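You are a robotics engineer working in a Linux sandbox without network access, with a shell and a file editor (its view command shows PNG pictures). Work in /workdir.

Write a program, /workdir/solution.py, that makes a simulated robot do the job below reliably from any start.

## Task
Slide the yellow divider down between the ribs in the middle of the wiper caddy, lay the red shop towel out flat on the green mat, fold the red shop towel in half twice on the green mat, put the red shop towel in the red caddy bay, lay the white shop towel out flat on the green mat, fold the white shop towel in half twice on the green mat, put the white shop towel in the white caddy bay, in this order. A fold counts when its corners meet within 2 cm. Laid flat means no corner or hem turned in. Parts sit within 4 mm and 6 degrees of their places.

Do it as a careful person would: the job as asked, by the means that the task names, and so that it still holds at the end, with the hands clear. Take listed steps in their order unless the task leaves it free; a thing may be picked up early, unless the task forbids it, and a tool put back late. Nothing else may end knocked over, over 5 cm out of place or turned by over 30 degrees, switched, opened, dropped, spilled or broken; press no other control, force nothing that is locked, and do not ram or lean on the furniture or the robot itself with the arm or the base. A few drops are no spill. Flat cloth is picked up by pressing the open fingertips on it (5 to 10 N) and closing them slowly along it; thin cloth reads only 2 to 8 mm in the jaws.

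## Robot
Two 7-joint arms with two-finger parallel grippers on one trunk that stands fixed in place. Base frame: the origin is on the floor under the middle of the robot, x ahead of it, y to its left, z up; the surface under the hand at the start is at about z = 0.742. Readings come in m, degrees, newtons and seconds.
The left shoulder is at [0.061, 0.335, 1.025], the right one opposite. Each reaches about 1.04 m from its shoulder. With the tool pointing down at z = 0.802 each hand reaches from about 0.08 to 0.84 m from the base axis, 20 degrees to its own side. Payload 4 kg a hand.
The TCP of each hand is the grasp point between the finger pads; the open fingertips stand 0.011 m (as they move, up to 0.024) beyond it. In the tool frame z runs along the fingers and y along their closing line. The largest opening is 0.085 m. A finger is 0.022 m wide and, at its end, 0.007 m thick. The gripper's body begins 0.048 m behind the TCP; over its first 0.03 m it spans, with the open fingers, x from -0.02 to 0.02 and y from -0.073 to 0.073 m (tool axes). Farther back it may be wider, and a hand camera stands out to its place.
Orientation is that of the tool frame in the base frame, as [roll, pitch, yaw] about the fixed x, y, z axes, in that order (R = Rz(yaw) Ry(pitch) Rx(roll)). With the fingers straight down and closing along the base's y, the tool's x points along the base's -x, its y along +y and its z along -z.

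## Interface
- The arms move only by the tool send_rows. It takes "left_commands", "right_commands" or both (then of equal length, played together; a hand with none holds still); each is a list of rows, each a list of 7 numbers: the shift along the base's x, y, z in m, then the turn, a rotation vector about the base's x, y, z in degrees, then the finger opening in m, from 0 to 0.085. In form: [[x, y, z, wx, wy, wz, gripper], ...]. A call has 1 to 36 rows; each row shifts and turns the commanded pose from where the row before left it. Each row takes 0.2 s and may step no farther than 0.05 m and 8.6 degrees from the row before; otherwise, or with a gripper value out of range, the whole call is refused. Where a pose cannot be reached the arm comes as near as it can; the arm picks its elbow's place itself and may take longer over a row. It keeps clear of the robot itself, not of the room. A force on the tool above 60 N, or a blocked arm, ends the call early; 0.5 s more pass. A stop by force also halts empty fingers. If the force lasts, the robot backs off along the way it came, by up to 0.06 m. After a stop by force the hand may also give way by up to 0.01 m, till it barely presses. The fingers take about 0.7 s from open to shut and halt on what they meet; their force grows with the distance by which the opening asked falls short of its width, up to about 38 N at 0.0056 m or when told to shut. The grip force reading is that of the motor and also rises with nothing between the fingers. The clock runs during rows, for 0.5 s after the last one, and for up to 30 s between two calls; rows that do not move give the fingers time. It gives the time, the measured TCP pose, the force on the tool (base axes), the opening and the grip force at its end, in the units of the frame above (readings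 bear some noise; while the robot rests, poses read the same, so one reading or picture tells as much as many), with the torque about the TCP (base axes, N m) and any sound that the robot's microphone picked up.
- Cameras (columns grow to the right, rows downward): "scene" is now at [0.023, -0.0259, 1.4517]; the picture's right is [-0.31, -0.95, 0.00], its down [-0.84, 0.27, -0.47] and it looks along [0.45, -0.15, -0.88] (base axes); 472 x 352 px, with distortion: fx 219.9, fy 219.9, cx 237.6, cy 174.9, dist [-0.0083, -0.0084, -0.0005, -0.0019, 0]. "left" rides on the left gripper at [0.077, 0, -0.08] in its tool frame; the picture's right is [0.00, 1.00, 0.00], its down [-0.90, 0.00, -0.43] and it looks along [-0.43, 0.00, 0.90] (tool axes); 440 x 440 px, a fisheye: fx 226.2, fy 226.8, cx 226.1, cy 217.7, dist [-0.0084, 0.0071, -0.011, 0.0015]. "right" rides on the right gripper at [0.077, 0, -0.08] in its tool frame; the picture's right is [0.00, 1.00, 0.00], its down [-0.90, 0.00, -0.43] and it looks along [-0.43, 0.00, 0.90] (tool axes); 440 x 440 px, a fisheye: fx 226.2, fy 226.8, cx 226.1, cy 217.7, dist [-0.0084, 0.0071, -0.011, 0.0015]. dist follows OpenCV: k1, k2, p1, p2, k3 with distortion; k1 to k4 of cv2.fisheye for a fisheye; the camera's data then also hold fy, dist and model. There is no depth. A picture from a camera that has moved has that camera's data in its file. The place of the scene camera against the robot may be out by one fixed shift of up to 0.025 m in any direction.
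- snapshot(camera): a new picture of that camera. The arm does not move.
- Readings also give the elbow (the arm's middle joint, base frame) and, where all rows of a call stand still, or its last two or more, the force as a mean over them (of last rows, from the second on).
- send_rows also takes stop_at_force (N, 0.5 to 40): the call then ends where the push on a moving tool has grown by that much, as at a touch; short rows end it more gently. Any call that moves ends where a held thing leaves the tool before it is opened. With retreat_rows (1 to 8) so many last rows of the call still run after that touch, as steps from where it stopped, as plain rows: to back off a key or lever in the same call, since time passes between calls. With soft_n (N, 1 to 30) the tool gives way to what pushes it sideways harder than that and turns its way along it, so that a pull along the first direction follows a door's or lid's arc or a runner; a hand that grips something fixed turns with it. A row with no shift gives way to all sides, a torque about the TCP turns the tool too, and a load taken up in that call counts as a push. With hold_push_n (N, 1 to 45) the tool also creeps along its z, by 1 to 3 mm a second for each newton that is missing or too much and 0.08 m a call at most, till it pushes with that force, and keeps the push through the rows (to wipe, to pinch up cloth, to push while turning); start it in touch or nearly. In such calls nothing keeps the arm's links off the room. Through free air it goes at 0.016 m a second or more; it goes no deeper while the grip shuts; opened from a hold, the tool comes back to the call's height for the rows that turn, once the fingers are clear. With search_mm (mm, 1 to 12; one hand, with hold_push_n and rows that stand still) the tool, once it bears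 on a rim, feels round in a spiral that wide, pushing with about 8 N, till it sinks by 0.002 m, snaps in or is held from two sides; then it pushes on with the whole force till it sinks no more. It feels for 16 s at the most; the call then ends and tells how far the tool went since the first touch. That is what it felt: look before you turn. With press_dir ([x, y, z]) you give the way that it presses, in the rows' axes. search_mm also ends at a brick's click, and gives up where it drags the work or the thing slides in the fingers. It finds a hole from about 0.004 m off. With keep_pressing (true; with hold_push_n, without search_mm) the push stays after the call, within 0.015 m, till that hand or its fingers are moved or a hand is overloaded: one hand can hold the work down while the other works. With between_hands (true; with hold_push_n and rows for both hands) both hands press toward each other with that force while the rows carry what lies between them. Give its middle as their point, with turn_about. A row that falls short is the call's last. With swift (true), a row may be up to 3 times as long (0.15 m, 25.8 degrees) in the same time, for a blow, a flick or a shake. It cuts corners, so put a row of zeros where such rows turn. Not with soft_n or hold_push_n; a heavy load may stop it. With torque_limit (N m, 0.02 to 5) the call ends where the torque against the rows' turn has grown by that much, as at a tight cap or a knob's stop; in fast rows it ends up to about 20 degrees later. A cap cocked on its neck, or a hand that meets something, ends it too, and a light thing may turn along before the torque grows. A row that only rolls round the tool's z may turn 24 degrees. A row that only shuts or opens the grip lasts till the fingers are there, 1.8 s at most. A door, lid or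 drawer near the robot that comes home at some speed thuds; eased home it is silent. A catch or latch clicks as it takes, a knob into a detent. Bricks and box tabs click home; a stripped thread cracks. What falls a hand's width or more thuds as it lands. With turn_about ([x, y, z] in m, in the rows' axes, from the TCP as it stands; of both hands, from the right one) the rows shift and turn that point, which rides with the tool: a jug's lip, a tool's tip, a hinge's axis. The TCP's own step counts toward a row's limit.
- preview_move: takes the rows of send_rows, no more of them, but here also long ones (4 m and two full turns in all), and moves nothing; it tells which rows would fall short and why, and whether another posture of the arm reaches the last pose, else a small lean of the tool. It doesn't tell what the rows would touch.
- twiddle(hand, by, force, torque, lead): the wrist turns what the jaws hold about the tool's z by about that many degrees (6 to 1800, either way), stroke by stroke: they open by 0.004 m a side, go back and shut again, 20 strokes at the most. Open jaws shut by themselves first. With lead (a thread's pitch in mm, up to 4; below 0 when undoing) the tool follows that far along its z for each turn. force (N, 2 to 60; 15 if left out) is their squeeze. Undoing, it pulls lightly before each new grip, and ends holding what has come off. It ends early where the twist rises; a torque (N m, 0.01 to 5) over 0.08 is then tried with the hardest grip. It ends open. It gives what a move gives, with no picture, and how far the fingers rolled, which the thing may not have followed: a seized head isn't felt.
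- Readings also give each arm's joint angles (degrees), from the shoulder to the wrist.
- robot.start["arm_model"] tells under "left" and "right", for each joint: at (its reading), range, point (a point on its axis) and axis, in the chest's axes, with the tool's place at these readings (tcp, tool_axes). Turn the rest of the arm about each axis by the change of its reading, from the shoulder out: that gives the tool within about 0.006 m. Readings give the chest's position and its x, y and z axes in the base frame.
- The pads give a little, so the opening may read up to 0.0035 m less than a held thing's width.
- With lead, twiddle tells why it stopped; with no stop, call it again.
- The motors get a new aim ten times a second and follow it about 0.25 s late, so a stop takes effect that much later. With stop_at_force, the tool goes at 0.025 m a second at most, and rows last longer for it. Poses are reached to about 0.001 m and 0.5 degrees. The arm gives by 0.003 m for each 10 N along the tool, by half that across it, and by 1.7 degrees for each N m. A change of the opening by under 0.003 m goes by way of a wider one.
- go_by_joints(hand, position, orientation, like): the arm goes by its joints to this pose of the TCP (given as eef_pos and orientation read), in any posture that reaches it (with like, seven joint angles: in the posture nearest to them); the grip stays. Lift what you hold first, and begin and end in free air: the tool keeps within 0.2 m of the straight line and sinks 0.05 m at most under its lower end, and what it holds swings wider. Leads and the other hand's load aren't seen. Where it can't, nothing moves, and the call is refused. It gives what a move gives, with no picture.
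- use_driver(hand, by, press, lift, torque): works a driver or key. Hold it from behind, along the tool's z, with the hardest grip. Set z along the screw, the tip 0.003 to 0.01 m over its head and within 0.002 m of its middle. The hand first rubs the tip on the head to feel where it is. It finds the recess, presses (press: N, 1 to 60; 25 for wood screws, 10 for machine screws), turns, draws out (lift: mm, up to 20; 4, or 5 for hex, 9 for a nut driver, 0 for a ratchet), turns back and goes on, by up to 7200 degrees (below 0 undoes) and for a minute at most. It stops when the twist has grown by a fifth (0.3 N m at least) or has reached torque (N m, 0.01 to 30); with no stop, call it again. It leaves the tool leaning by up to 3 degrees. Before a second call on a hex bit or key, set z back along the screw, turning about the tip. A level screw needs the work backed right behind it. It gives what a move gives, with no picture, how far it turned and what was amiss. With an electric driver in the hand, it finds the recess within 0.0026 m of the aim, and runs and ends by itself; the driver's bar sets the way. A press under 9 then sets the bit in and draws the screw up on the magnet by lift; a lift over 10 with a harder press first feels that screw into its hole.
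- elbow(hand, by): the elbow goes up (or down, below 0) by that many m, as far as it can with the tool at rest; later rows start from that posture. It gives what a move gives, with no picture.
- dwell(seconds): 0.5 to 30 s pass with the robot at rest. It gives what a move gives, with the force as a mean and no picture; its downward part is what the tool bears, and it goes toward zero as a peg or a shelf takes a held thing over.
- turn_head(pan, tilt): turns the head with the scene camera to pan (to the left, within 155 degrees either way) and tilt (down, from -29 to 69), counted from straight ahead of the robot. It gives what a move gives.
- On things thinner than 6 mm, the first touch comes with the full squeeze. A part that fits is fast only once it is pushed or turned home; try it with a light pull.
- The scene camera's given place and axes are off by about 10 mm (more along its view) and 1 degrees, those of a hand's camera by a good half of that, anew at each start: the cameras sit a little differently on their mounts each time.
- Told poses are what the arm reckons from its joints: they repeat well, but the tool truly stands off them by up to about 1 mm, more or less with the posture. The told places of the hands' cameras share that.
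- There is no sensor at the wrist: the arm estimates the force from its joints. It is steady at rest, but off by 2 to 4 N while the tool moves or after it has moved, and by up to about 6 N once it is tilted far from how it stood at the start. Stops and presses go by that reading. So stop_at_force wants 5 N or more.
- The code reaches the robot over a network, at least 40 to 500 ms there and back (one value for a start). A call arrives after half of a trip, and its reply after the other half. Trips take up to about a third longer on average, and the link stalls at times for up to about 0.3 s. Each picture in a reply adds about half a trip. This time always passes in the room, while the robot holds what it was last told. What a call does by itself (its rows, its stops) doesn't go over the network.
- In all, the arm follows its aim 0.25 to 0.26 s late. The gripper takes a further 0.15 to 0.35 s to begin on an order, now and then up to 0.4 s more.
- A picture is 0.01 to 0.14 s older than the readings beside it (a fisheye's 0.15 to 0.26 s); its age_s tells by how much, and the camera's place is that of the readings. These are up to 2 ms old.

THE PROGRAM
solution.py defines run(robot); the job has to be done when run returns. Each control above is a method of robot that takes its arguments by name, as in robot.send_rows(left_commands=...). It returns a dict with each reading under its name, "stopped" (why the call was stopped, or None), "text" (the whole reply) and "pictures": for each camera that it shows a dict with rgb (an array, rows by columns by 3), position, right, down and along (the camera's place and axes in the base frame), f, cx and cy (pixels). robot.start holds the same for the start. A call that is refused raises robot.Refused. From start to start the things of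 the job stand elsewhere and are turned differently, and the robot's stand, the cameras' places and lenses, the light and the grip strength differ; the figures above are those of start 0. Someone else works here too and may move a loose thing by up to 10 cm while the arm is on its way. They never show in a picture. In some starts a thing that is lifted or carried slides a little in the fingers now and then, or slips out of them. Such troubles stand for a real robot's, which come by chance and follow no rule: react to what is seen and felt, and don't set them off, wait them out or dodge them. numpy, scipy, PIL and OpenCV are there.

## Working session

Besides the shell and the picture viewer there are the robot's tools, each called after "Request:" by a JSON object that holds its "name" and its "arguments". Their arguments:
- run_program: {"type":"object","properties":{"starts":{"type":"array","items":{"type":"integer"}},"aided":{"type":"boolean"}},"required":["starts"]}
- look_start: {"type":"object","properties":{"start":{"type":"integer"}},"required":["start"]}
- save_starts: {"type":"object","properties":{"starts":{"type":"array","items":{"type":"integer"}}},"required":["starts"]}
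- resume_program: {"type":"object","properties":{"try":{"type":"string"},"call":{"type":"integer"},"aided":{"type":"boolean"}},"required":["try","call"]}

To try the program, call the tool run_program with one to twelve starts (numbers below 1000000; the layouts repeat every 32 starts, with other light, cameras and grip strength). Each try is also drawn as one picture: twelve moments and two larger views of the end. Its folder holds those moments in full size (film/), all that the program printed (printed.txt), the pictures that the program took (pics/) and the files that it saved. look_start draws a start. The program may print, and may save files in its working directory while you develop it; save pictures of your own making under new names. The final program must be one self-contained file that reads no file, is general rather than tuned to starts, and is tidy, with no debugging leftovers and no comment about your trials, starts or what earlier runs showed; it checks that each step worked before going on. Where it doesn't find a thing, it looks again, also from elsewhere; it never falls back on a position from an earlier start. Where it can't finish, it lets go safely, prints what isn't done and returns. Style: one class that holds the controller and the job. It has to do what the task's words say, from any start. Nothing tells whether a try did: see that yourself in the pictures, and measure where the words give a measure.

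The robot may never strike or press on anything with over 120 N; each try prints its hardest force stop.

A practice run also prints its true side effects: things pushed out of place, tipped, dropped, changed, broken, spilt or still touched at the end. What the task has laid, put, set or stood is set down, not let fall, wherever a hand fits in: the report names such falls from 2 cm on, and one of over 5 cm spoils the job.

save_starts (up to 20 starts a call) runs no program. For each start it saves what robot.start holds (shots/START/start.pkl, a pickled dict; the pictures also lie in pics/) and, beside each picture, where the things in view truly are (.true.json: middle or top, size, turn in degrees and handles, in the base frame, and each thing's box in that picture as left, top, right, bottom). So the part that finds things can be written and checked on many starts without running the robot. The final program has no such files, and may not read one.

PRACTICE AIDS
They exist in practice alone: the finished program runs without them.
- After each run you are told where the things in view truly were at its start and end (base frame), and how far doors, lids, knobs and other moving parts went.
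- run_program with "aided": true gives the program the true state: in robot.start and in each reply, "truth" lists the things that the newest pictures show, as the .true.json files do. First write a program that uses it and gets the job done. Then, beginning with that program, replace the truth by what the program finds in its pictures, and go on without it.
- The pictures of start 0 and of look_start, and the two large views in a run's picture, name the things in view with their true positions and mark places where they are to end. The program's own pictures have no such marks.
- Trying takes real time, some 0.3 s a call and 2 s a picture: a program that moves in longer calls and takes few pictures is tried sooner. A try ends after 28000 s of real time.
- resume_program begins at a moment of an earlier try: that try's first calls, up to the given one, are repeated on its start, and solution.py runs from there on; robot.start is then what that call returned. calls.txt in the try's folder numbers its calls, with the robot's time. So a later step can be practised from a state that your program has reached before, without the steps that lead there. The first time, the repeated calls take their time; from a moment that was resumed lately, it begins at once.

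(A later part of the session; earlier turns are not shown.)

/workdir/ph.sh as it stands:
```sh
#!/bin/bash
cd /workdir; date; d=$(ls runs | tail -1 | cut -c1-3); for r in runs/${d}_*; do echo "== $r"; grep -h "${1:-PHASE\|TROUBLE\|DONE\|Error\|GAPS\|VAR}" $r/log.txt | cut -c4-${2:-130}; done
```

Request:
{"name": "run_program", "arguments": {"starts": [0,1,7,15,17,23,2,3,14,5,13,16], "aided": true}}

```text
start 0: the program ran to its end; ended at 273 s after 116 calls; force stops 0; side effects: none; picture: runs/096_start0/film.png
truly, at the start (base frame, m): yellow divider middle [0.709, -0.208, 0.774], turned -84.0 degrees; red shop towel middle [0.43, 0.181, 0.754], its own corners [[0.352, 0.239, 0.746], [0.381, 0.156, 0.766], [0.532, 0.128, 0.741], [0.481, 0.27, 0.741]], 28% lying open; green mat top [0.483, -0.14, 0.742], turned -90.0 degrees; red caddy bay top [0.62, -0.475, 0.744], turned -90.0 degrees; white shop towel middle [0.657, 0.178, 0.751], its own corners [[0.567, 0.087, 0.741], [0.718, 0.078, 0.741], [0.767, 0.245, 0.741], [0.629, 0.257, 0.759]], 33% lying open; white caddy bay top [0.42, -0.475, 0.744], turned -90.0 degrees; wiper caddy middle [0.52, -0.475, 0.762], turned -90.0 degrees; divider rest middle [0.709, -0.208, 0.751], turned -84.0 degrees
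truly, at the end (base frame, m): yellow divider middle [0.709, -0.208, 0.774], turned -84.0 degrees; red shop towel middle [0.528, -0.126, 0.749], its own corners [[0.438, -0.06, 0.744], [0.447, -0.071, 0.743], [0.5, -0.043, 0.743], [0.49, -0.026, 0.743]], 28% lying open; green mat top [0.483, -0.14, 0.742], turned -90.0 degrees; red caddy bay top [0.62, -0.475, 0.744], turned -90.0 degrees; white shop towel middle [0.656, 0.176, 0.751], its own corners [[0.586, 0.063, 0.742], [0.718, 0.078, 0.741], [0.767, 0.245, 0.741], [0.629, 0.256, 0.76]], 35% lying open; white caddy bay top [0.42, -0.475, 0.744], turned -90.0 degrees; divider rest middle [0.709, -0.208, 0.751], turned -84.0 degrees; wiper caddy middle [0.52, -0.475, 0.762], turned -90.0 degrees

start 1: the program ran to its end; ended at 262 s after 113 calls; force stops 0; side effects: none; picture: runs/096_start1/film.png
truly, at the start (base frame, m): yellow divider middle [0.764, -0.128, 0.774], turned -91.0 degrees; red shop towel middle [0.404, 0.232, 0.754], its own corners [[0.333, 0.3, 0.747], [0.352, 0.215, 0.766], [0.497, 0.167, 0.741], [0.465, 0.313, 0.741]], 27% lying open; green mat top [0.483, -0.09, 0.742], turned -90.0 degrees; red caddy bay top [0.62, -0.425, 0.744], turned -90.0 degrees; white shop towel middle [0.653, 0.291, 0.751], its own corners [[0.562, 0.201, 0.741], [0.713, 0.191, 0.741], [0.751, 0.347, 0.741], [0.627, 0.369, 0.76]], 33% lying open; white caddy bay top [0.42, -0.425, 0.744], turned -90.0 degrees; wiper caddy middle [0.52, -0.425, 0.762], turned -90.0 degrees; divider rest middle [0.764, -0.128, 0.751], turned -91.0 degrees
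truly, at the end (base frame, m): yellow divider middle [0.764, -0.128, 0.774], turned -91.0 degrees; red shop towel middle [0.534, -0.119, 0.749], its own corners [[0.503, -0.024, 0.743], [0.441, -0.067, 0.746], [0.467, -0.049, 0.75], [0.519, -0.04, 0.743]], 28% lying open; green mat top [0.483, -0.09, 0.742], turned -90.0 degrees; red caddy bay top [0.62, -0.425, 0.744], turned -90.0 degrees; white shop towel middle [0.653, 0.29, 0.751], its own corners [[0.565, 0.195, 0.741], [0.713, 0.191, 0.741], [0.751, 0.347, 0.741], [0.627, 0.369, 0.76]], 33% lying open; white caddy bay top [0.42, -0.425, 0.744], turned -90.0 degrees; wiper caddy middle [0.52, -0.425, 0.762], turned -90.0 degrees; divider rest middle [0.764, -0.128, 0.751], turned -91.0 degrees

start 7: the program ran to its end; ended at 333 s after 112 calls; force stops 0; side effects: none; picture: runs/096_start7/film.png
truly, at the start (base frame, m): yellow divider middle [0.864, -0.214, 0.774], turned -97.0 degrees; red shop towel middle [0.503, 0.275, 0.754], its own corners [[0.449, 0.359, 0.749], [0.448, 0.271, 0.767], [0.577, 0.189, 0.741], [0.581, 0.339, 0.741]], 27% lying open; green mat top [0.583, -0.09, 0.742], turned -90.0 degrees; red caddy bay top [0.72, -0.425, 0.744], turned -90.0 degrees; white shop towel middle [0.78, 0.276, 0.751], its own corners [[0.687, 0.188, 0.741], [0.837, 0.175, 0.741], [0.879, 0.331, 0.741], [0.754, 0.355, 0.759]], 33% lying open; white caddy bay top [0.52, -0.425, 0.744], turned -90.0 degrees; wiper caddy middle [0.62, -0.425, 0.762], turned -90.0 degrees
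truly, at the end (base frame, m): yellow divider middle [0.864, -0.214, 0.774], turned -97.0 degrees; red shop towel middle [0.535, -0.144, 0.753], its own corners [[0.46, -0.084, 0.744], [0.448, -0.11, 0.744], [0.481, -0.081, 0.743], [0.485, -0.051, 0.743]], 26% lying open; green mat top [0.583, -0.09, 0.742], turned -90.0 degrees; red caddy bay top [0.72, -0.425, 0.744], turned -90.0 degrees; white shop towel middle [0.78, 0.276, 0.751], its own corners [[0.687, 0.188, 0.741], [0.837, 0.175, 0.741], [0.879, 0.331, 0.741], [0.754, 0.355, 0.759]], 33% lying open; white caddy bay top [0.52, -0.425, 0.744], turned -90.0 degrees; wiper caddy middle [0.62, -0.425, 0.762], turned -90.0 degrees; divider rest middle [0.864, -0.214, 0.751], turned -97.0 degrees

start 15: the program ran to its end; ended at 283 s after 114 calls; force stops 0; side effects: none; picture: runs/096_start15/film.png
truly, at the start (base frame, m): yellow divider middle [0.788, -0.224, 0.774], turned -115.0 degrees; red shop towel middle [0.486, 0.179, 0.754], its own corners [[0.413, 0.244, 0.747], [0.435, 0.159, 0.767], [0.582, 0.117, 0.741], [0.544, 0.263, 0.741]], 27% lying open; green mat top [0.533, -0.14, 0.742], turned -90.0 degrees; red caddy bay top [0.67, -0.475, 0.744], turned -90.0 degrees; white shop towel middle [0.759, 0.221, 0.751], its own corners [[0.714, 0.101, 0.742], [0.855, 0.154, 0.741], [0.826, 0.315, 0.741], [0.701, 0.283, 0.76]], 34% lying open; white caddy bay top [0.47, -0.475, 0.744], turned -90.0 degrees; wiper caddy middle [0.57, -0.475, 0.762], turned -90.0 degrees; divider rest middle [0.788, -0.224, 0.751], turned -115.0 degrees
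truly, at the end (base frame, m): yellow divider middle [0.788, -0.224, 0.774], turned -115.0 degrees; red shop towel middle [0.523, -0.123, 0.751], its own corners [[0.482, -0.036, 0.748], [0.427, -0.088, 0.746], [0.479, -0.026, 0.743], [0.508, -0.044, 0.744]], 27% lying open; green mat top [0.533, -0.14, 0.742], turned -90.0 degrees; red caddy bay top [0.67, -0.475, 0.744], turned -90.0 degrees; white shop towel middle [0.759, 0.221, 0.751], its own corners [[0.714, 0.101, 0.742], [0.855, 0.154, 0.741], [0.826, 0.315, 0.741], [0.701, 0.283, 0.76]], 34% lying open; white caddy bay top [0.47, -0.475, 0.744], turned -90.0 degrees; divider rest middle [0.788, -0.224, 0.751], turned -115.0 degrees; wiper caddy middle [0.57, -0.475, 0.762], turned -90.0 degrees

start 17: the program ran to its end; ended at 316 s after 127 calls; force stops 0; side effects: none; picture: runs/096_start17/film.png
truly, at the start (base frame, m): yellow divider middle [0.729, -0.026, 0.774], turned -102.0 degrees; red shop towel middle [0.368, 0.276, 0.754], its own corners [[0.304, 0.35, 0.747], [0.314, 0.262, 0.767], [0.454, 0.201, 0.741], [0.437, 0.351, 0.741]], 27% lying open; green mat top [0.483, -0.04, 0.742], turned -90.0 degrees; red caddy bay top [0.62, -0.375, 0.744], turned -90.0 degrees; white shop towel middle [0.674, 0.358, 0.751], its own corners [[0.612, 0.247, 0.741], [0.759, 0.279, 0.741], [0.752, 0.44, 0.741], [0.625, 0.428, 0.76]], 33% lying open; white caddy bay top [0.42, -0.375, 0.744], turned -90.0 degrees; wiper caddy middle [0.52, -0.375, 0.762], turned -90.0 degrees; divider rest middle [0.729, -0.026, 0.751], turned -102.0 degrees
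truly, at the end (base frame, m): yellow divider middle [0.729, -0.026, 0.774], turned -102.0 degrees; red shop towel middle [0.61, -0.379, 0.749], its own corners [[0.712, -0.341, 0.746], [0.632, -0.277, 0.76], [0.65, -0.288, 0.754], [0.711, -0.344, 0.745]], 31% lying open; green mat top [0.483, -0.04, 0.742], turned -90.0 degrees; red caddy bay top [0.62, -0.375, 0.744], turned -90.0 degrees; white shop towel middle [0.674, 0.358, 0.751], its own corners [[0.612, 0.247, 0.741], [0.759, 0.279, 0.741], [0.752, 0.44, 0.741], [0.625, 0.428, 0.76]], 33% lying open; white caddy bay top [0.42, -0.375, 0.744], turned -90.0 degrees; wiper caddy middle [0.52, -0.375, 0.762], turned -90.0 degrees

start 23: the program ran to its end; ended at 289 s after 114 calls; force stops 0; side effects: none; picture: runs/096_start23/film.png
truly, at the start (base frame, m): yellow divider middle [0.757, -0.262, 0.774], turned -88.0 degrees; red shop towel middle [0.445, 0.104, 0.754], its own corners [[0.377, 0.175, 0.748], [0.392, 0.089, 0.767], [0.535, 0.034, 0.741], [0.509, 0.183, 0.741]], 27% lying open; green mat top [0.483, -0.19, 0.742], turned -90.0 degrees; red caddy bay top [0.62, -0.525, 0.744], turned -90.0 degrees; white shop towel middle [0.675, 0.201, 0.751], its own corners [[0.592, 0.104, 0.741], [0.742, 0.106, 0.741], [0.775, 0.268, 0.741], [0.641, 0.278, 0.76]], 33% lying open; white caddy bay top [0.42, -0.525, 0.744], turned -90.0 degrees; wiper caddy middle [0.52, -0.525, 0.762], turned -90.0 degrees; divider rest middle [0.757, -0.262, 0.751], turned -88.0 degrees
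truly, at the end (base frame, m): yellow divider middle [0.757, -0.262, 0.774], turned -88.0 degrees; red shop towel middle [0.534, -0.175, 0.75], its own corners [[0.47, -0.096, 0.743], [0.441, -0.142, 0.745], [0.494, -0.084, 0.743], [0.498, -0.072, 0.744]], 27% lying open; green mat top [0.483, -0.19, 0.742], turned -90.0 degrees; red caddy bay top [0.62, -0.525, 0.744], turned -90.0 degrees; white shop towel middle [0.675, 0.201, 0.751], its own corners [[0.592, 0.104, 0.741], [0.742, 0.106, 0.741], [0.775, 0.268, 0.741], [0.641, 0.278, 0.76]], 33% lying open; white caddy bay top [0.42, -0.525, 0.744], turned -90.0 degrees; divider rest middle [0.757, -0.262, 0.751], turned -88.0 degrees; wiper caddy middle [0.52, -0.525, 0.762], turned -90.0 degrees

start 2: the program ran to its end; ended at 229 s after 101 calls; force stops 0; side effects: none; picture: runs/096_start2/film.png
truly, at the start (base frame, m): yellow divider middle [0.848, -0.038, 0.774], turned -89.0 degrees; red shop towel middle [0.525, 0.362, 0.754], its own corners [[0.45, 0.425, 0.747], [0.475, 0.34, 0.766], [0.622, 0.301, 0.741], [0.58, 0.447, 0.741]], 27% lying open; green mat top [0.583, -0.04, 0.742], turned -90.0 degrees; red caddy bay top [0.72, -0.375, 0.744], turned -90.0 degrees; white shop towel middle [0.758, 0.326, 0.751], its own corners [[0.697, 0.214, 0.742], [0.844, 0.247, 0.741], [0.828, 0.402, 0.74], [0.708, 0.394, 0.759]], 33% lying open; white caddy bay top [0.52, -0.375, 0.744], turned -90.0 degrees; wiper caddy middle [0.62, -0.375, 0.762], turned -90.0 degrees
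truly, at the end (base frame, m): yellow divider middle [0.848, -0.038, 0.774], turned -89.0 degrees; red shop towel middle [0.526, 0.361, 0.754], its own corners [[0.45, 0.425, 0.747], [0.475, 0.34, 0.767], [0.622, 0.29, 0.741], [0.58, 0.447, 0.741]], 28% lying open; green mat top [0.583, -0.04, 0.742], turned -90.0 degrees; red caddy bay top [0.72, -0.375, 0.744], turned -90.0 degrees; white shop towel middle [0.528, -0.139, 0.749], its own corners [[0.425, -0.11, 0.743], [0.436, -0.074, 0.745], [0.488, -0.069, 0.752], [0.472, -0.069, 0.747]], 29% lying open; white caddy bay top [0.52, -0.375, 0.744], turned -90.0 degrees; wiper caddy middle [0.62, -0.375, 0.762], turned -90.0 degrees; divider rest middle [0.848, -0.038, 0.751], turned -89.0 degrees

start 3: the program ran to its end; ended at 218 s after 77 calls; force stops 0; side effects: none; picture: runs/096_start3/film.png
truly, at the start (base frame, m): yellow divider middle [0.84, -0.081, 0.774], turned -69.0 degrees; red shop towel middle [0.538, 0.328, 0.754], its own corners [[0.468, 0.396, 0.746], [0.486, 0.31, 0.767], [0.632, 0.263, 0.741], [0.599, 0.41, 0.741]], 27% lying open; green mat top [0.583, -0.04, 0.742], turned -90.0 degrees; red caddy bay top [0.72, -0.375, 0.744], turned -90.0 degrees; white shop towel middle [0.779, 0.315, 0.751], its own corners [[0.72, 0.202, 0.741], [0.866, 0.238, 0.741], [0.857, 0.402, 0.741], [0.728, 0.383, 0.76]], 33% lying open; white caddy bay top [0.52, -0.375, 0.744], turned -90.0 degrees; wiper caddy middle [0.62, -0.375, 0.762], turned -90.0 degrees
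truly, at the end (base frame, m): yellow divider middle [0.84, -0.081, 0.774], turned -69.0 degrees; red shop towel middle [0.538, 0.328, 0.753], its own corners [[0.468, 0.396, 0.746], [0.486, 0.31, 0.767], [0.627, 0.25, 0.741], [0.599, 0.41, 0.741]], 28% lying open; green mat top [0.583, -0.04, 0.742], turned -90.0 degrees; red caddy bay top [0.72, -0.375, 0.744], turned -90.0 degrees; white shop towel middle [0.578, -0.03, 0.744], its own corners [[0.435, -0.191, 0.743], [0.727, -0.175, 0.744], [0.69, 0.12, 0.743], [0.429, 0.109, 0.743]], 95% lying open; white caddy bay top [0.52, -0.375, 0.744], turned -90.0 degrees; divider rest middle [0.84, -0.081, 0.751], turned -69.0 degrees; wiper caddy middle [0.62, -0.375, 0.762], turned -90.0 degrees

start 14: the program ran to its end; ended at 232 s after 100 calls; force stops 0; side effects: none; picture: runs/096_start14/film.png
truly, at the start (base frame, m): yellow divider middle [0.775, 0.025, 0.774], turned -104.0 degrees; red shop towel middle [0.444, 0.368, 0.754], its own corners [[0.36, 0.42, 0.747], [0.397, 0.34, 0.767], [0.549, 0.323, 0.741], [0.487, 0.46, 0.741]], 27% lying open; green mat top [0.533, 0.01, 0.742], turned -90.0 degrees; red caddy bay top [0.67, -0.325, 0.744], turned -90.0 degrees; white shop towel middle [0.734, 0.416, 0.751], its own corners [[0.71, 0.291, 0.741], [0.84, 0.365, 0.741], [0.785, 0.519, 0.741], [0.665, 0.467, 0.76]], 34% lying open; white caddy bay top [0.47, -0.325, 0.744], turned -90.0 degrees; wiper caddy middle [0.57, -0.325, 0.762], turned -90.0 degrees
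truly, at the end (base frame, m): yellow divider middle [0.775, 0.025, 0.774], turned -104.0 degrees; red shop towel middle [0.444, 0.367, 0.754], its own corners [[0.361, 0.42, 0.747], [0.397, 0.34, 0.767], [0.54, 0.299, 0.741], [0.487, 0.46, 0.741]], 27% lying open; green mat top [0.533, 0.01, 0.742], turned -90.0 degrees; red caddy bay top [0.67, -0.325, 0.744], turned -90.0 degrees; white shop towel middle [0.529, -0.073, 0.753], its own corners [[0.467, -0.002, 0.751], [0.465, 0.014, 0.743], [0.533, 0.029, 0.748], [0.49, 0.002, 0.763]], 27% lying open; white caddy bay top [0.47, -0.325, 0.744], turned -90.0 degrees; wiper caddy middle [0.57, -0.325, 0.762], turned -90.0 degrees; divider rest middle [0.775, 0.025, 0.751], turned -104.0 degrees

start 5: the program ran to its end; ended at 336 s after 139 calls; force stops 0; side effects: none; picture: runs/096_start5/film.png
truly, at the start (base frame, m): yellow divider middle [0.79, -0.019, 0.774], turned -86.0 degrees; red shop towel middle [0.454, 0.328, 0.754], its own corners [[0.39, 0.403, 0.747], [0.4, 0.315, 0.767], [0.539, 0.252, 0.741], [0.523, 0.401, 0.741]], 27% lying open; green mat top [0.533, -0.04, 0.742], turned -90.0 degrees; red caddy bay top [0.67, -0.375, 0.744], turned -90.0 degrees; white shop towel middle [0.745, 0.324, 0.751], its own corners [[0.643, 0.249, 0.741], [0.788, 0.216, 0.741], [0.852, 0.365, 0.741], [0.729, 0.408, 0.76]], 33% lying open; white caddy bay top [0.47, -0.375, 0.744], turned -90.0 degrees; wiper caddy middle [0.57, -0.375, 0.762], turned -90.0 degrees; divider rest middle [0.79, -0.019, 0.751], turned -86.0 degrees
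truly, at the end (base frame, m): yellow divider middle [0.79, -0.019, 0.774], turned -86.0 degrees; red shop towel middle [0.454, 0.328, 0.754], its own corners [[0.39, 0.403, 0.747], [0.4, 0.315, 0.767], [0.539, 0.252, 0.741], [0.523, 0.401, 0.741]], 27% lying open; green mat top [0.533, -0.04, 0.742], turned -90.0 degrees; red caddy bay top [0.67, -0.375, 0.744], turned -90.0 degrees; white shop towel middle [0.46, -0.378, 0.748], its own corners [[0.375, -0.326, 0.759], [0.377, -0.311, 0.759], [0.399, -0.308, 0.747], [0.385, -0.321, 0.753]], 28% lying open; white caddy bay top [0.47, -0.375, 0.744], turned -90.0 degrees; wiper caddy middle [0.57, -0.375, 0.762], turned -90.0 degrees

start 13: the program ran to its end; ended at 217 s after 85 calls; force stops 0; side effects: none; picture: runs/096_start13/film.png
truly, at the start (base frame, m): yellow divider middle [0.758, -0.046, 0.774], turned -86.0 degrees; red shop towel middle [0.487, 0.326, 0.754], its own corners [[0.403, 0.378, 0.746], [0.44, 0.297, 0.767], [0.594, 0.284, 0.741], [0.53, 0.418, 0.741]], 28% lying open; green mat top [0.533, -0.04, 0.742], turned -90.0 degrees; red caddy bay top [0.67, -0.375, 0.744], turned -90.0 degrees; white shop towel middle [0.719, 0.283, 0.751], its own corners [[0.658, 0.171, 0.742], [0.804, 0.204, 0.741], [0.796, 0.366, 0.741], [0.67, 0.352, 0.759]], 33% lying open; white caddy bay top [0.47, -0.375, 0.744], turned -90.0 degrees; wiper caddy middle [0.57, -0.375, 0.762], turned -90.0 degrees; divider rest middle [0.758, -0.046, 0.751], turned -86.0 degrees
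truly, at the end (base frame, m): yellow divider middle [0.758, -0.046, 0.774], turned -86.0 degrees; red shop towel middle [0.487, 0.325, 0.753], its own corners [[0.403, 0.378, 0.746], [0.44, 0.297, 0.767], [0.589, 0.263, 0.741], [0.53, 0.418, 0.741]], 28% lying open; green mat top [0.533, -0.04, 0.742], turned -90.0 degrees; red caddy bay top [0.67, -0.375, 0.744], turned -90.0 degrees; white shop towel middle [0.531, -0.026, 0.744], its own corners [[0.376, -0.177, 0.743], [0.659, -0.158, 0.743], [0.675, 0.122, 0.743], [0.384, 0.101, 0.746]], 94% lying open; white caddy bay top [0.47, -0.375, 0.744], turned -90.0 degrees; divider rest middle [0.758, -0.046, 0.751], turned -86.0 degrees; wiper caddy middle [0.57, -0.375, 0.762], turned -90.0 degrees

start 16: the program ran to its end; ended at 277 s after 115 calls; force stops 0; side effects: none; picture: runs/096_start16/film.png
truly, at the start (base frame, m): yellow divider middle [0.784, -0.115, 0.774], turned -108.0 degrees; red shop towel middle [0.457, 0.257, 0.754], its own corners [[0.394, 0.331, 0.747], [0.404, 0.244, 0.767], [0.525, 0.177, 0.751], [0.527, 0.331, 0.741]], 26% lying open; green mat top [0.533, -0.04, 0.742], turned -90.0 degrees; red caddy bay top [0.67, -0.375, 0.744], turned -90.0 degrees; white shop towel middle [0.73, 0.332, 0.751], its own corners [[0.691, 0.21, 0.742], [0.829, 0.27, 0.741], [0.791, 0.427, 0.741], [0.669, 0.389, 0.76]], 33% lying open; white caddy bay top [0.47, -0.375, 0.744], turned -90.0 degrees; wiper caddy middle [0.57, -0.375, 0.762], turned -90.0 degrees
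truly, at the end (base frame, m): yellow divider middle [0.784, -0.115, 0.774], turned -108.0 degrees; red shop towel middle [0.458, 0.256, 0.754], its own corners [[0.394, 0.331, 0.747], [0.405, 0.244, 0.767], [0.532, 0.166, 0.741], [0.527, 0.331, 0.741]], 27% lying open; green mat top [0.533, -0.04, 0.742], turned -90.0 degrees; red caddy bay top [0.67, -0.375, 0.744], turned -90.0 degrees; white shop towel middle [0.53, -0.149, 0.753], its own corners [[0.432, -0.124, 0.743], [0.431, -0.111, 0.748], [0.508, -0.058, 0.743], [0.493, -0.063, 0.743]], 26% lying open; white caddy bay top [0.47, -0.375, 0.744], turned -90.0 degrees; wiper caddy middle [0.57, -0.375, 0.762], turned -90.0 degrees; divider rest middle [0.784, -0.115, 0.751], turned -108.0 degrees
```

```bash
cd /workdir && ./ph.sh 'PHASE F\|PHASE taken\|PHASE lifted\|PHASE relaid\|PHASE stowed\|TROUBLE\|Error\|VAR\|hem_overlap\|middle_line' 150 | sed 's/PHASE //; s/ top / /; s/>> hem_overlap.*=/overlap/; s/>> middle_line(<.*>) =/ml/'
```

```text
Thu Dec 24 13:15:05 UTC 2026
== runs/096_start0
VAR {'VEER': 3.5}
F1 max 9 x [ -6   0   6  -0] y [-148 -148 146 152] z [  4   2   1   2] at [446 -110] 0.758 0.51 gap 85.1 84.7
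ml (([ 0.4373 -0.1093], [ 0.5898 -0.1181]), 179.7753)
] shoot left hem_overlap
overlap 0.0065
F2 max 20 x [ -1  11  -0  -9] y [ -6   0   6  -0] z [  1   2   1   2] at [464 -10] 0.771 0.26 gap 85.1 85.1
VAR grip (0.04, 0.007, 1.5, 14, 0.0, 1.1)
taken max 22 x [ -1  11   1 -11] y [ -6   0   6  -1] z [  1   2   1   1] at [465  -9] 0.774 0.25 gap 85.1 2.4
lifted max 59 x [-21  25  19 -22] y [-26   8  16   2] z [ 31  46  36  29] at [533 -52] 0.962 0.11 gap 85.1 2.4
relaid max 64 x [-22  31  21 -31] y [-21   7  24 -10] z [  1   1   1   2] at [469 -50] 0.77 0.28 gap 85.1 85.1
== runs/096_start1
VAR {'VEER': 7.0}
F1 max 8 x [ -7  -3   5   5] y [-147 -151 147 152] z [  6   1   1   2] at [446 -63] 0.76 0.51 gap 85.1 85.1
ml (([ 0.4358 -0.0618], [ 0.5894 -0.0692]), 179.6177)
] shoot left hem_overlap
overlap 0.0040
F2 max 16 x [ -7  -3   5   4] y [ -7  -1   3   4] z [  1   3   2   4] at [465 -11] 0.779 0.26 gap 85.1 84.8
VAR grip (0.05, 0.007, 3.0, 12, 0.0, 1.0)
taken max 17 x [ -7  -3   5   5] y [ -6  -0   2   4] z [  1   3   2   4] at [463 -12] 0.767 0.23 gap 85.1 2.6
lifted max 80 x [-13 -12  21   4] y [-44  -2  24  22] z [ 25  35  51  57] at [519 -28] 0.962 0.13 gap 85.1 2.6
relaid max 83 x [-42 -16  36  20] y [-22  -4   5  21] z [  4   8   1   1] at [482 -45] 0.767 0.28 gap 85.1 84.8
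== runs/096_start13
VAR {'VEER': 3.5}
 if s.robot.t > LIMIT and name in ('hang_and_lay', 'drag', 'shake_out', 'insert_divider'): raise TimeoutError
eoutError
== runs/096_start14
VAR {'VEER': 3.5}
F1 max 13 x [  5   0  -4  -2] y [-145 -151 147 150] z [ 12   1   1   1] at [440 -15] 0.754 0.51 gap 85.3 85.3
ml (([ 0.4318 -0.0165], [ 0.5853 -0.0058]), 181.0407)
] shoot left hem_overlap
overlap 0.0010
F2 max 16 x [ -7  -4   5   5] y [ -4  -5   6   2] z [  1   4   4   5] at [453   5] 0.762 0.26 gap 84.8 85.3
VAR grip (0.04, 0.004, 1.5, 10, 0.0, 0.3)
taken max 19 x [ -9  -5   6   9] y [ -3  -4   5   2] z [  1   5   4   5] at [456   2] 0.763 0.25 gap 84.8 1.5
lifted max 65 x [-26 -12  35   4] y [ -5 -10   8   6] z [ 29  11  47  54] at [535 -28] 0.968 0.14 gap 84.8 1.5
relaid max 73 x [-22 -24  44   1] y [-13   3  18  -9] z [  9   1   6  21] at [489  11] 0.777 0.27 gap 84.8 84.8
== runs/096_start15
VAR {'VEER': 7.0}
F1 max 31 x [-12  -4  18  -2] y [-144 -146 134 156] z [  3   2   1   7] at [450 -116] 0.758 0.51 gap 85.3 84.8
ml (([ 0.4399 -0.1092], [ 0.5917 -0.1189]), 179.6086)
] shoot left hem_overlap
overlap 0.0070
F2 max 29 x [-10   2  16  -8] y [ -4   7  -9   5] z [  1   1   3  10] at [470 -13] 0.772 0.26 gap 85.3 85.3
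VAR grip (0.04, 0.007, 1.5, 14, 0.0, 1.1)
taken max 30 x [-10   2  16 -10] y [ -3   7  -9   4] z [  1   1   3   9] at [468 -14] 0.776 0.24 gap 85.3 1.5
lifted max 67 x [-22   7  18  -2] y [-32   2  15  16] z [ 25  17  50  35] at [525 -59] 0.963 0.12 gap 85.3 1.5
relaid max 92 x [-47   5  34   8] y [-40  22   4  12] z [  4   1   2   6] at [474 -48] 0.782 0.27 gap 85.3 85.3
== runs/096_start16
VAR {'VEER': 7.0}
F1 max 4 x [ -2   0   2  -0] y [-151 -148 149 151] z [  2   1   1   1] at [438 -44] 0.754 0.52 gap 85.1 85.1
ml (([ 0.435  -0.0445], [ 0.5877 -0.0345]), 180.3079)
] shoot left hem_overlap
overlap 0.0070
F2 max 21 x [-12  -2   7   6] y [ -5   1   3   1] z [  2   9   6   6] at [456 -11] 0.757 0.28 gap 85.1 85.1
VAR grip (0.04, 0.004, 1.5, 10, 0.0, 0.3)
taken max 33 x [-18  -8  13  14] y [ -3   1   2   0] z [  3  10   7   8] at [469 -18] 0.763 0.26 gap 85.1 3.3
lifted max 67 x [-14  -7  11  10] y [-29 -22  29  23] z [ 35  38  58  58] at [491 -86] 0.974 0.11 gap 85.1 2.9
relaid max 101 x [-34 -35  42  27] y [-35 -22  31  26] z [  1   6   1   1] at [466 -89] 0.776 0.26 gap 85.1 84.7
== runs/096_start17
VAR {'VEER': 3.5}
F1 max 8 x [ -7   1   3   3] y [-149 -148 146 151] z [  7   5   1   2] at [444 -29] 0.76 0.52 gap 84.7 85.1
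ml (([ 0.4343 -0.0288], [ 0.5877 -0.0374]), 179.9497)
] shoot left hem_overlap
overlap 0.0045
F2 max 20 x [ -7  10  -1  -3] y [-10   0   4   4] z [  1   1   1   4] at [465  -8] 0.769 0.26 gap 85.1 85.1
VAR grip (0.05, 0.007, 3.0, 12, 0.0, 1.0)
taken max 19 x [ -8   8  -2   2] y [ -8   0   4   4] z [  1   1   1   3] at [466 -10] 0.782 0.22 gap 85.1 2.5
lifted max 45 x [ -6  -6   6   4] y [-30   6  12  13] z [ 35  47  36  42] at [496 -52] 0.971 0.11 gap 85.1 2.5
relaid max 46 x [-20   0   8  12] y [-20  -8  16  12] z [  2   2   2   4] at [456 -70] 0.775 0.26 gap 85.1 85.1
VAR grip (0.04, 0.004, 1.5, 10, 0.0, 0.3)
taken max 46 x [-20  -0   8  13] y [-20  -8  18  10] z [  2   2   2   4] at [464 -74] 0.777 0.25 gap 85.1 2.9
lifted max 57 x [-12 -13  14  10] y [-34   0  17  17] z [ 46  57  47  49] at [503 -132] 0.983 0.1 gap 85.1 2.9
stowed max 105 x [-44 -26  35  36] y [ 36  24 -32 -28] z [ 18  12   3   4] at [676 -312] 0.769 0.31 gap 85.1 85.1
== runs/096_start2
VAR {'VEER': 3.5}
F1 max 8 x [  3   0  -2  -1] y [-145 -152 147 149] z [  2   1   2   2] at [440 -46] 0.753 0.51 gap 84.8 85.1
ml (([ 0.4354 -0.0469], [ 0.588  -0.0378]), 180.8867)
] shoot left hem_overlap
overlap 0.0060
F2 max 24 x [ -4  -7  -5  17] y [ -6   6  -4   6] z [  1   4   4   4] at [450 -18] 0.762 0.27 gap 84.8 85.1
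VAR grip (0.04, 0.007, 1.5, 14, 0.0, 1.1)
taken max 24 x [ -5  -7  -5  16] y [ -6   6  -5   5] z [  1   3   4   4] at [452 -20] 0.762 0.24 gap 84.8 2.9
lifted max 87 x [-14  -4  12   6] y [-42 -13  15  40] z [ 39  27  56  61] at [476 -66] 0.968 0.12 gap 84.8 2.9
relaid max 76 x [-30 -19  33  17] y [-30   6  12  12] z [  1   3  10   5] at [455 -80] 0.763 0.29 gap 84.8 85.1
== runs/096_start23
VAR {'VEER': 7.0}
F1 max 9 x [ -2   4   0  -2] y [-148 -150 144 153] z [  2   1   1   1] at [442 -167] 0.756 0.52 gap 85.3 84.8
ml (([ 0.435 -0.166], [ 0.5883 -0.1747]), 180.3023)
] shoot left hem_overlap
overlap 0.0080
F2 max 14 x [  2   6  -2  -8] y [ -5   1   2   2] z [  1   1   1   3] at [460 -12] 0.772 0.27 gap 85.3 85.3
VAR grip (0.04, 0.004, 1.5, 10, 0.0, 0.3)
taken max 8 x [ -2   4   2  -4] y [ -3   2   1   0] z [  1   2   3   4] at [466 -22] 0.775 0.24 gap 85.3 2.0
lifted max 52 x [-10   6   7  -3] y [-30   8  19   3] z [ 44  46  42  46] at [514 -58] 0.972 0.11 gap 85.3 2.0
relaid max 90 x [-35  18  22  -6] y [-44  14  26   2] z [  3   1   2   1] at [476 -98] 0.779 0.27 gap 85.3 85.3
== runs/096_start3
VAR {'VEER': 7.0}
 if s.robot.t > LIMIT and name in ('hang_and_lay', 'drag', 'shake_out', 'insert_divider'): raise TimeoutError
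eoutError
== runs/096_start5
VAR {'VEER': 7.0}
F1 max 6 x [ -2   1   1  -1] y [-151 -148 146 152] z [  2   1   1   2] at [439 -47] 0.755 0.52 gap 84.7 85.3
ml (([ 0.4325 -0.0472], [ 0.5869 -0.0352]), 180.7974)
] shoot left hem_overlap
overlap 0.0020
F2 max 28 x [-12  -3  14   2] y [ -3   6   6 -10] z [  1   1   3   3] at [452 -15] 0.768 0.27 gap 84.7 85.3
VAR grip (0.04, 0.007, 1.5, 14, 0.0, 1.1)
taken max 28 x [-12  -4  14   2] y [ -2   6   4  -8] z [  1   2   4   3] at [460 -18] 0.768 0.26 gap 84.7 2.4
lifted max 43 x [  3  10  -2 -10] y [-20  -5  15  10] z [ 35  34  59  50] at [507 -49] 0.974 0.1 gap 84.7 2.4
relaid max 23 x [-10  -1  13  -2] y [ -5  12  -2  -4] z [  1   5   3   2] at [472 -57] 0.773 0.26 gap 84.7 85.3
VAR grip (0.05, 0.007, 3.0, 12, 0.0, 1.0)
taken max 23 x [-10  -1  13  -3] y [ -4  12  -1  -6] z [  1   5   3   2] at [469 -58] 0.777 0.24 gap 84.7 2.7
lifted max 30 x [ -2   0   6  -4] y [-13   1  10   3] z [ 30  27  47  43] at [490 -93] 0.967 0.1 gap 84.7 2.7
stowed max 32 x [ -9  -7  15   1] y [-10   6   8  -4] z [ 17  17   5  11] at [384 -316] 0.771 0.28 gap 84.7 85.3
== runs/096_start7
VAR {'VEER': 3.5}
F1 max 7 x [ -8  -5  10   3] y [-150 -148 148 149] z [  9   7   1   1] at [446 -58] 0.755 0.51 gap 85.1 85.1
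ml (([ 0.4367 -0.0587], [ 0.5907 -0.0694]), 178.7741)
] shoot left hem_overlap
overlap 0.0050
F2 max 12 x [  3   3  -1  -4] y [ -6  -1   3   3] z [  0   1   2   5] at [458  -9] 0.777 0.26 gap 85.1 85.1
VAR grip (0.04, 0.004, 1.5, 10, 0.0, 0.3)
taken max 9 x [  2   2  -1  -2] y [ -4  -0   4   2] z [  1   1   3   6] at [462 -16] 0.772 0.24 gap 85.1 2.3
lifted max 66 x [-22   8  16  -2] y [-28  -6  26   8] z [ 38  43  44  48] at [530 -70] 0.978 0.12 gap 85.1 2.3
relaid max 70 x [-20  12  16  -8] y [-28   0  30  -2] z [  2   1   1   2] at [468 -82] 0.783 0.26 gap 85.1 85.1
```

```bash
cd /workdir && for s in 3 13 5; do echo == $s; grep -h 'DO \|unevenness\|TRUTH\|TROUBLE' runs/096_start$s/log.txt | awk '!(/unevenness/ && $0==p){print} {p=$0}' | cut -c4-170; done; python3 dev/seq.py 096_start3:white 096_start13:white 096_start5:white
```

```text
== 3
DO locate_caddy t 43.3
TRUTH seen white [[0.72, 0.202, 0.741], [0.866, 0.238, 0.741], [0.857, 0.402, 0.741], [0.728, 0.383, 0.76]] open 0.33 top 0.773
DO spread t 51.4
unevenness = 25.678689547595294
DO drag t 51.4
TRUTH seen white [[0.424, -0.186, 0.752], [0.644, -0.183, 0.743], [0.684, 0.059, 0.743], [0.433, 0.056, 0.743]] open 0.62 top 0.777
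unevenness = 5.966656928674251
DO hang_and_lay t 93.5
TRUTH seen white [[0.436, -0.178, 0.743], [0.725, -0.175, 0.744], [0.693, 0.12, 0.743], [0.431, 0.113, 0.743]] open 0.92 top 0.758
unevenness = 1.4828755711208217
DO hang_and_lay t 134.4
TRUTH seen white [[0.421, -0.184, 0.743], [0.7, -0.187, 0.745], [0.714, 0.114, 0.743], [0.421, 0.115, 0.743]] open 0.98 top 0.752
unevenness = 1.213526101850731
DO hang_and_lay t 180.9
TRUTH seen white [[0.435, -0.191, 0.743], [0.727, -0.175, 0.744], [0.69, 0.12, 0.743], [0.429, 0.109, 0.743]] open 0.95 top 0.759
unevenness = 1.4669425830494687
DO hang_and_lay t 217.1
== 13
DO locate_caddy t 32.3
TRUTH seen white [[0.658, 0.171, 0.742], [0.804, 0.204, 0.741], [0.796, 0.366, 0.741], [0.67, 0.352, 0.759]] open 0.33 top 0.773
DO spread t 38.6
unevenness = 22.077686977469572
DO drag t 38.6
TRUTH seen white [[0.393, -0.179, 0.749], [0.628, -0.114, 0.744], [0.485, 0.125, 0.743], [0.389, 0.01, 0.743]] open 0.54 top 0.792
unevenness = 8.489708100437648
DO hang_and_lay t 67.4
TRUTH seen white [[0.396, -0.17, 0.743], [0.609, -0.155, 0.743], [0.664, 0.121, 0.743], [0.399, 0.117, 0.743]] open 0.83 top 0.765
unevenness = 3.4328092783194446
DO hang_and_lay t 104.6
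TRUTH seen white [[0.381, -0.181, 0.743], [0.674, -0.17, 0.743], [0.672, 0.117, 0.743], [0.381, 0.108, 0.743]] open 0.95 top 0.757
unevenness = 1.0141820201479237
DO hang_and_lay t 142.1
TRUTH seen white [[0.392, -0.204, 0.743], [0.669, -0.168, 0.743], [0.667, 0.113, 0.743], [0.379, 0.089, 0.751]] open 0.97 top 0.751
unevenness = 1.464685755815037
DO hang_and_lay t 180.5
TRUTH seen white [[0.376, -0.177, 0.743], [0.659, -0.158, 0.743], [0.675, 0.122, 0.743], [0.384, 0.101, 0.746]] open 0.94 top 0.757
unevenness = 1.4898023752816485
DO hang_and_lay t 217.1
== 5
DO locate_caddy t 32.6
TRUTH seen white [[0.643, 0.249, 0.741], [0.788, 0.216, 0.741], [0.852, 0.365, 0.741], [0.729, 0.408, 0.76]] open 0.33 top 0.773
DO spread t 38.9
unevenness = 27.823122028726882
DO drag t 38.9
TRUTH seen white [[0.377, -0.145, 0.743], [0.647, -0.16, 0.743], [0.616, 0.04, 0.743], [0.369, -0.005, 0.743]] open 0.56 top 0.779
unevenness = 7.840074242772738
DO hang_and_lay t 77.8
TRUTH seen white [[0.443, -0.213, 0.743], [0.724, -0.175, 0.743], [0.683, 0.119, 0.743], [0.398, 0.074, 0.743]] open 0.97 top 0.754
unevenness = 1.4901057432964513
DO hang_and_lay t 121.3
TRUTH seen white [[0.376, -0.181, 0.743], [0.671, -0.18, 0.743], [0.678, 0.115, 0.743], [0.382, 0.121, 0.743]] open 0.99 top 0.75
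unevenness = 0.5315802803908939
DO fold_once t 154.5
DO set_skew t 154.5
DO pull_apart t 154.5
TRUTH seen white [[0.369, -0.166, 0.743], [0.662, -0.176, 0.743], [0.668, 0.119, 0.743], [0.378, 0.135, 0.743]] open 0.98 top 0.75
unevenness = 0.7899915903380461
TRUTH seen white [[0.437, -0.198, 0.744], [0.44, -0.195, 0.743], [0.44, 0.099, 0.743], [0.438, 0.105, 0.744]] open 0.52 top 0.755
DO fold_again t 201.0
TRUTH seen white [[0.44, -0.018, 0.743], [0.449, -0.009, 0.743], [0.466, -0.009, 0.745], [0.454, -0.025, 0.745]] open 0.27 top 0.768
TRUTH seen white [[0.462, -0.062, 0.743], [0.471, -0.045, 0.747], [0.485, -0.059, 0.745], [0.47, -0.061, 0.744]] open 0.26 top 0.773
DO stow t 305.2
```

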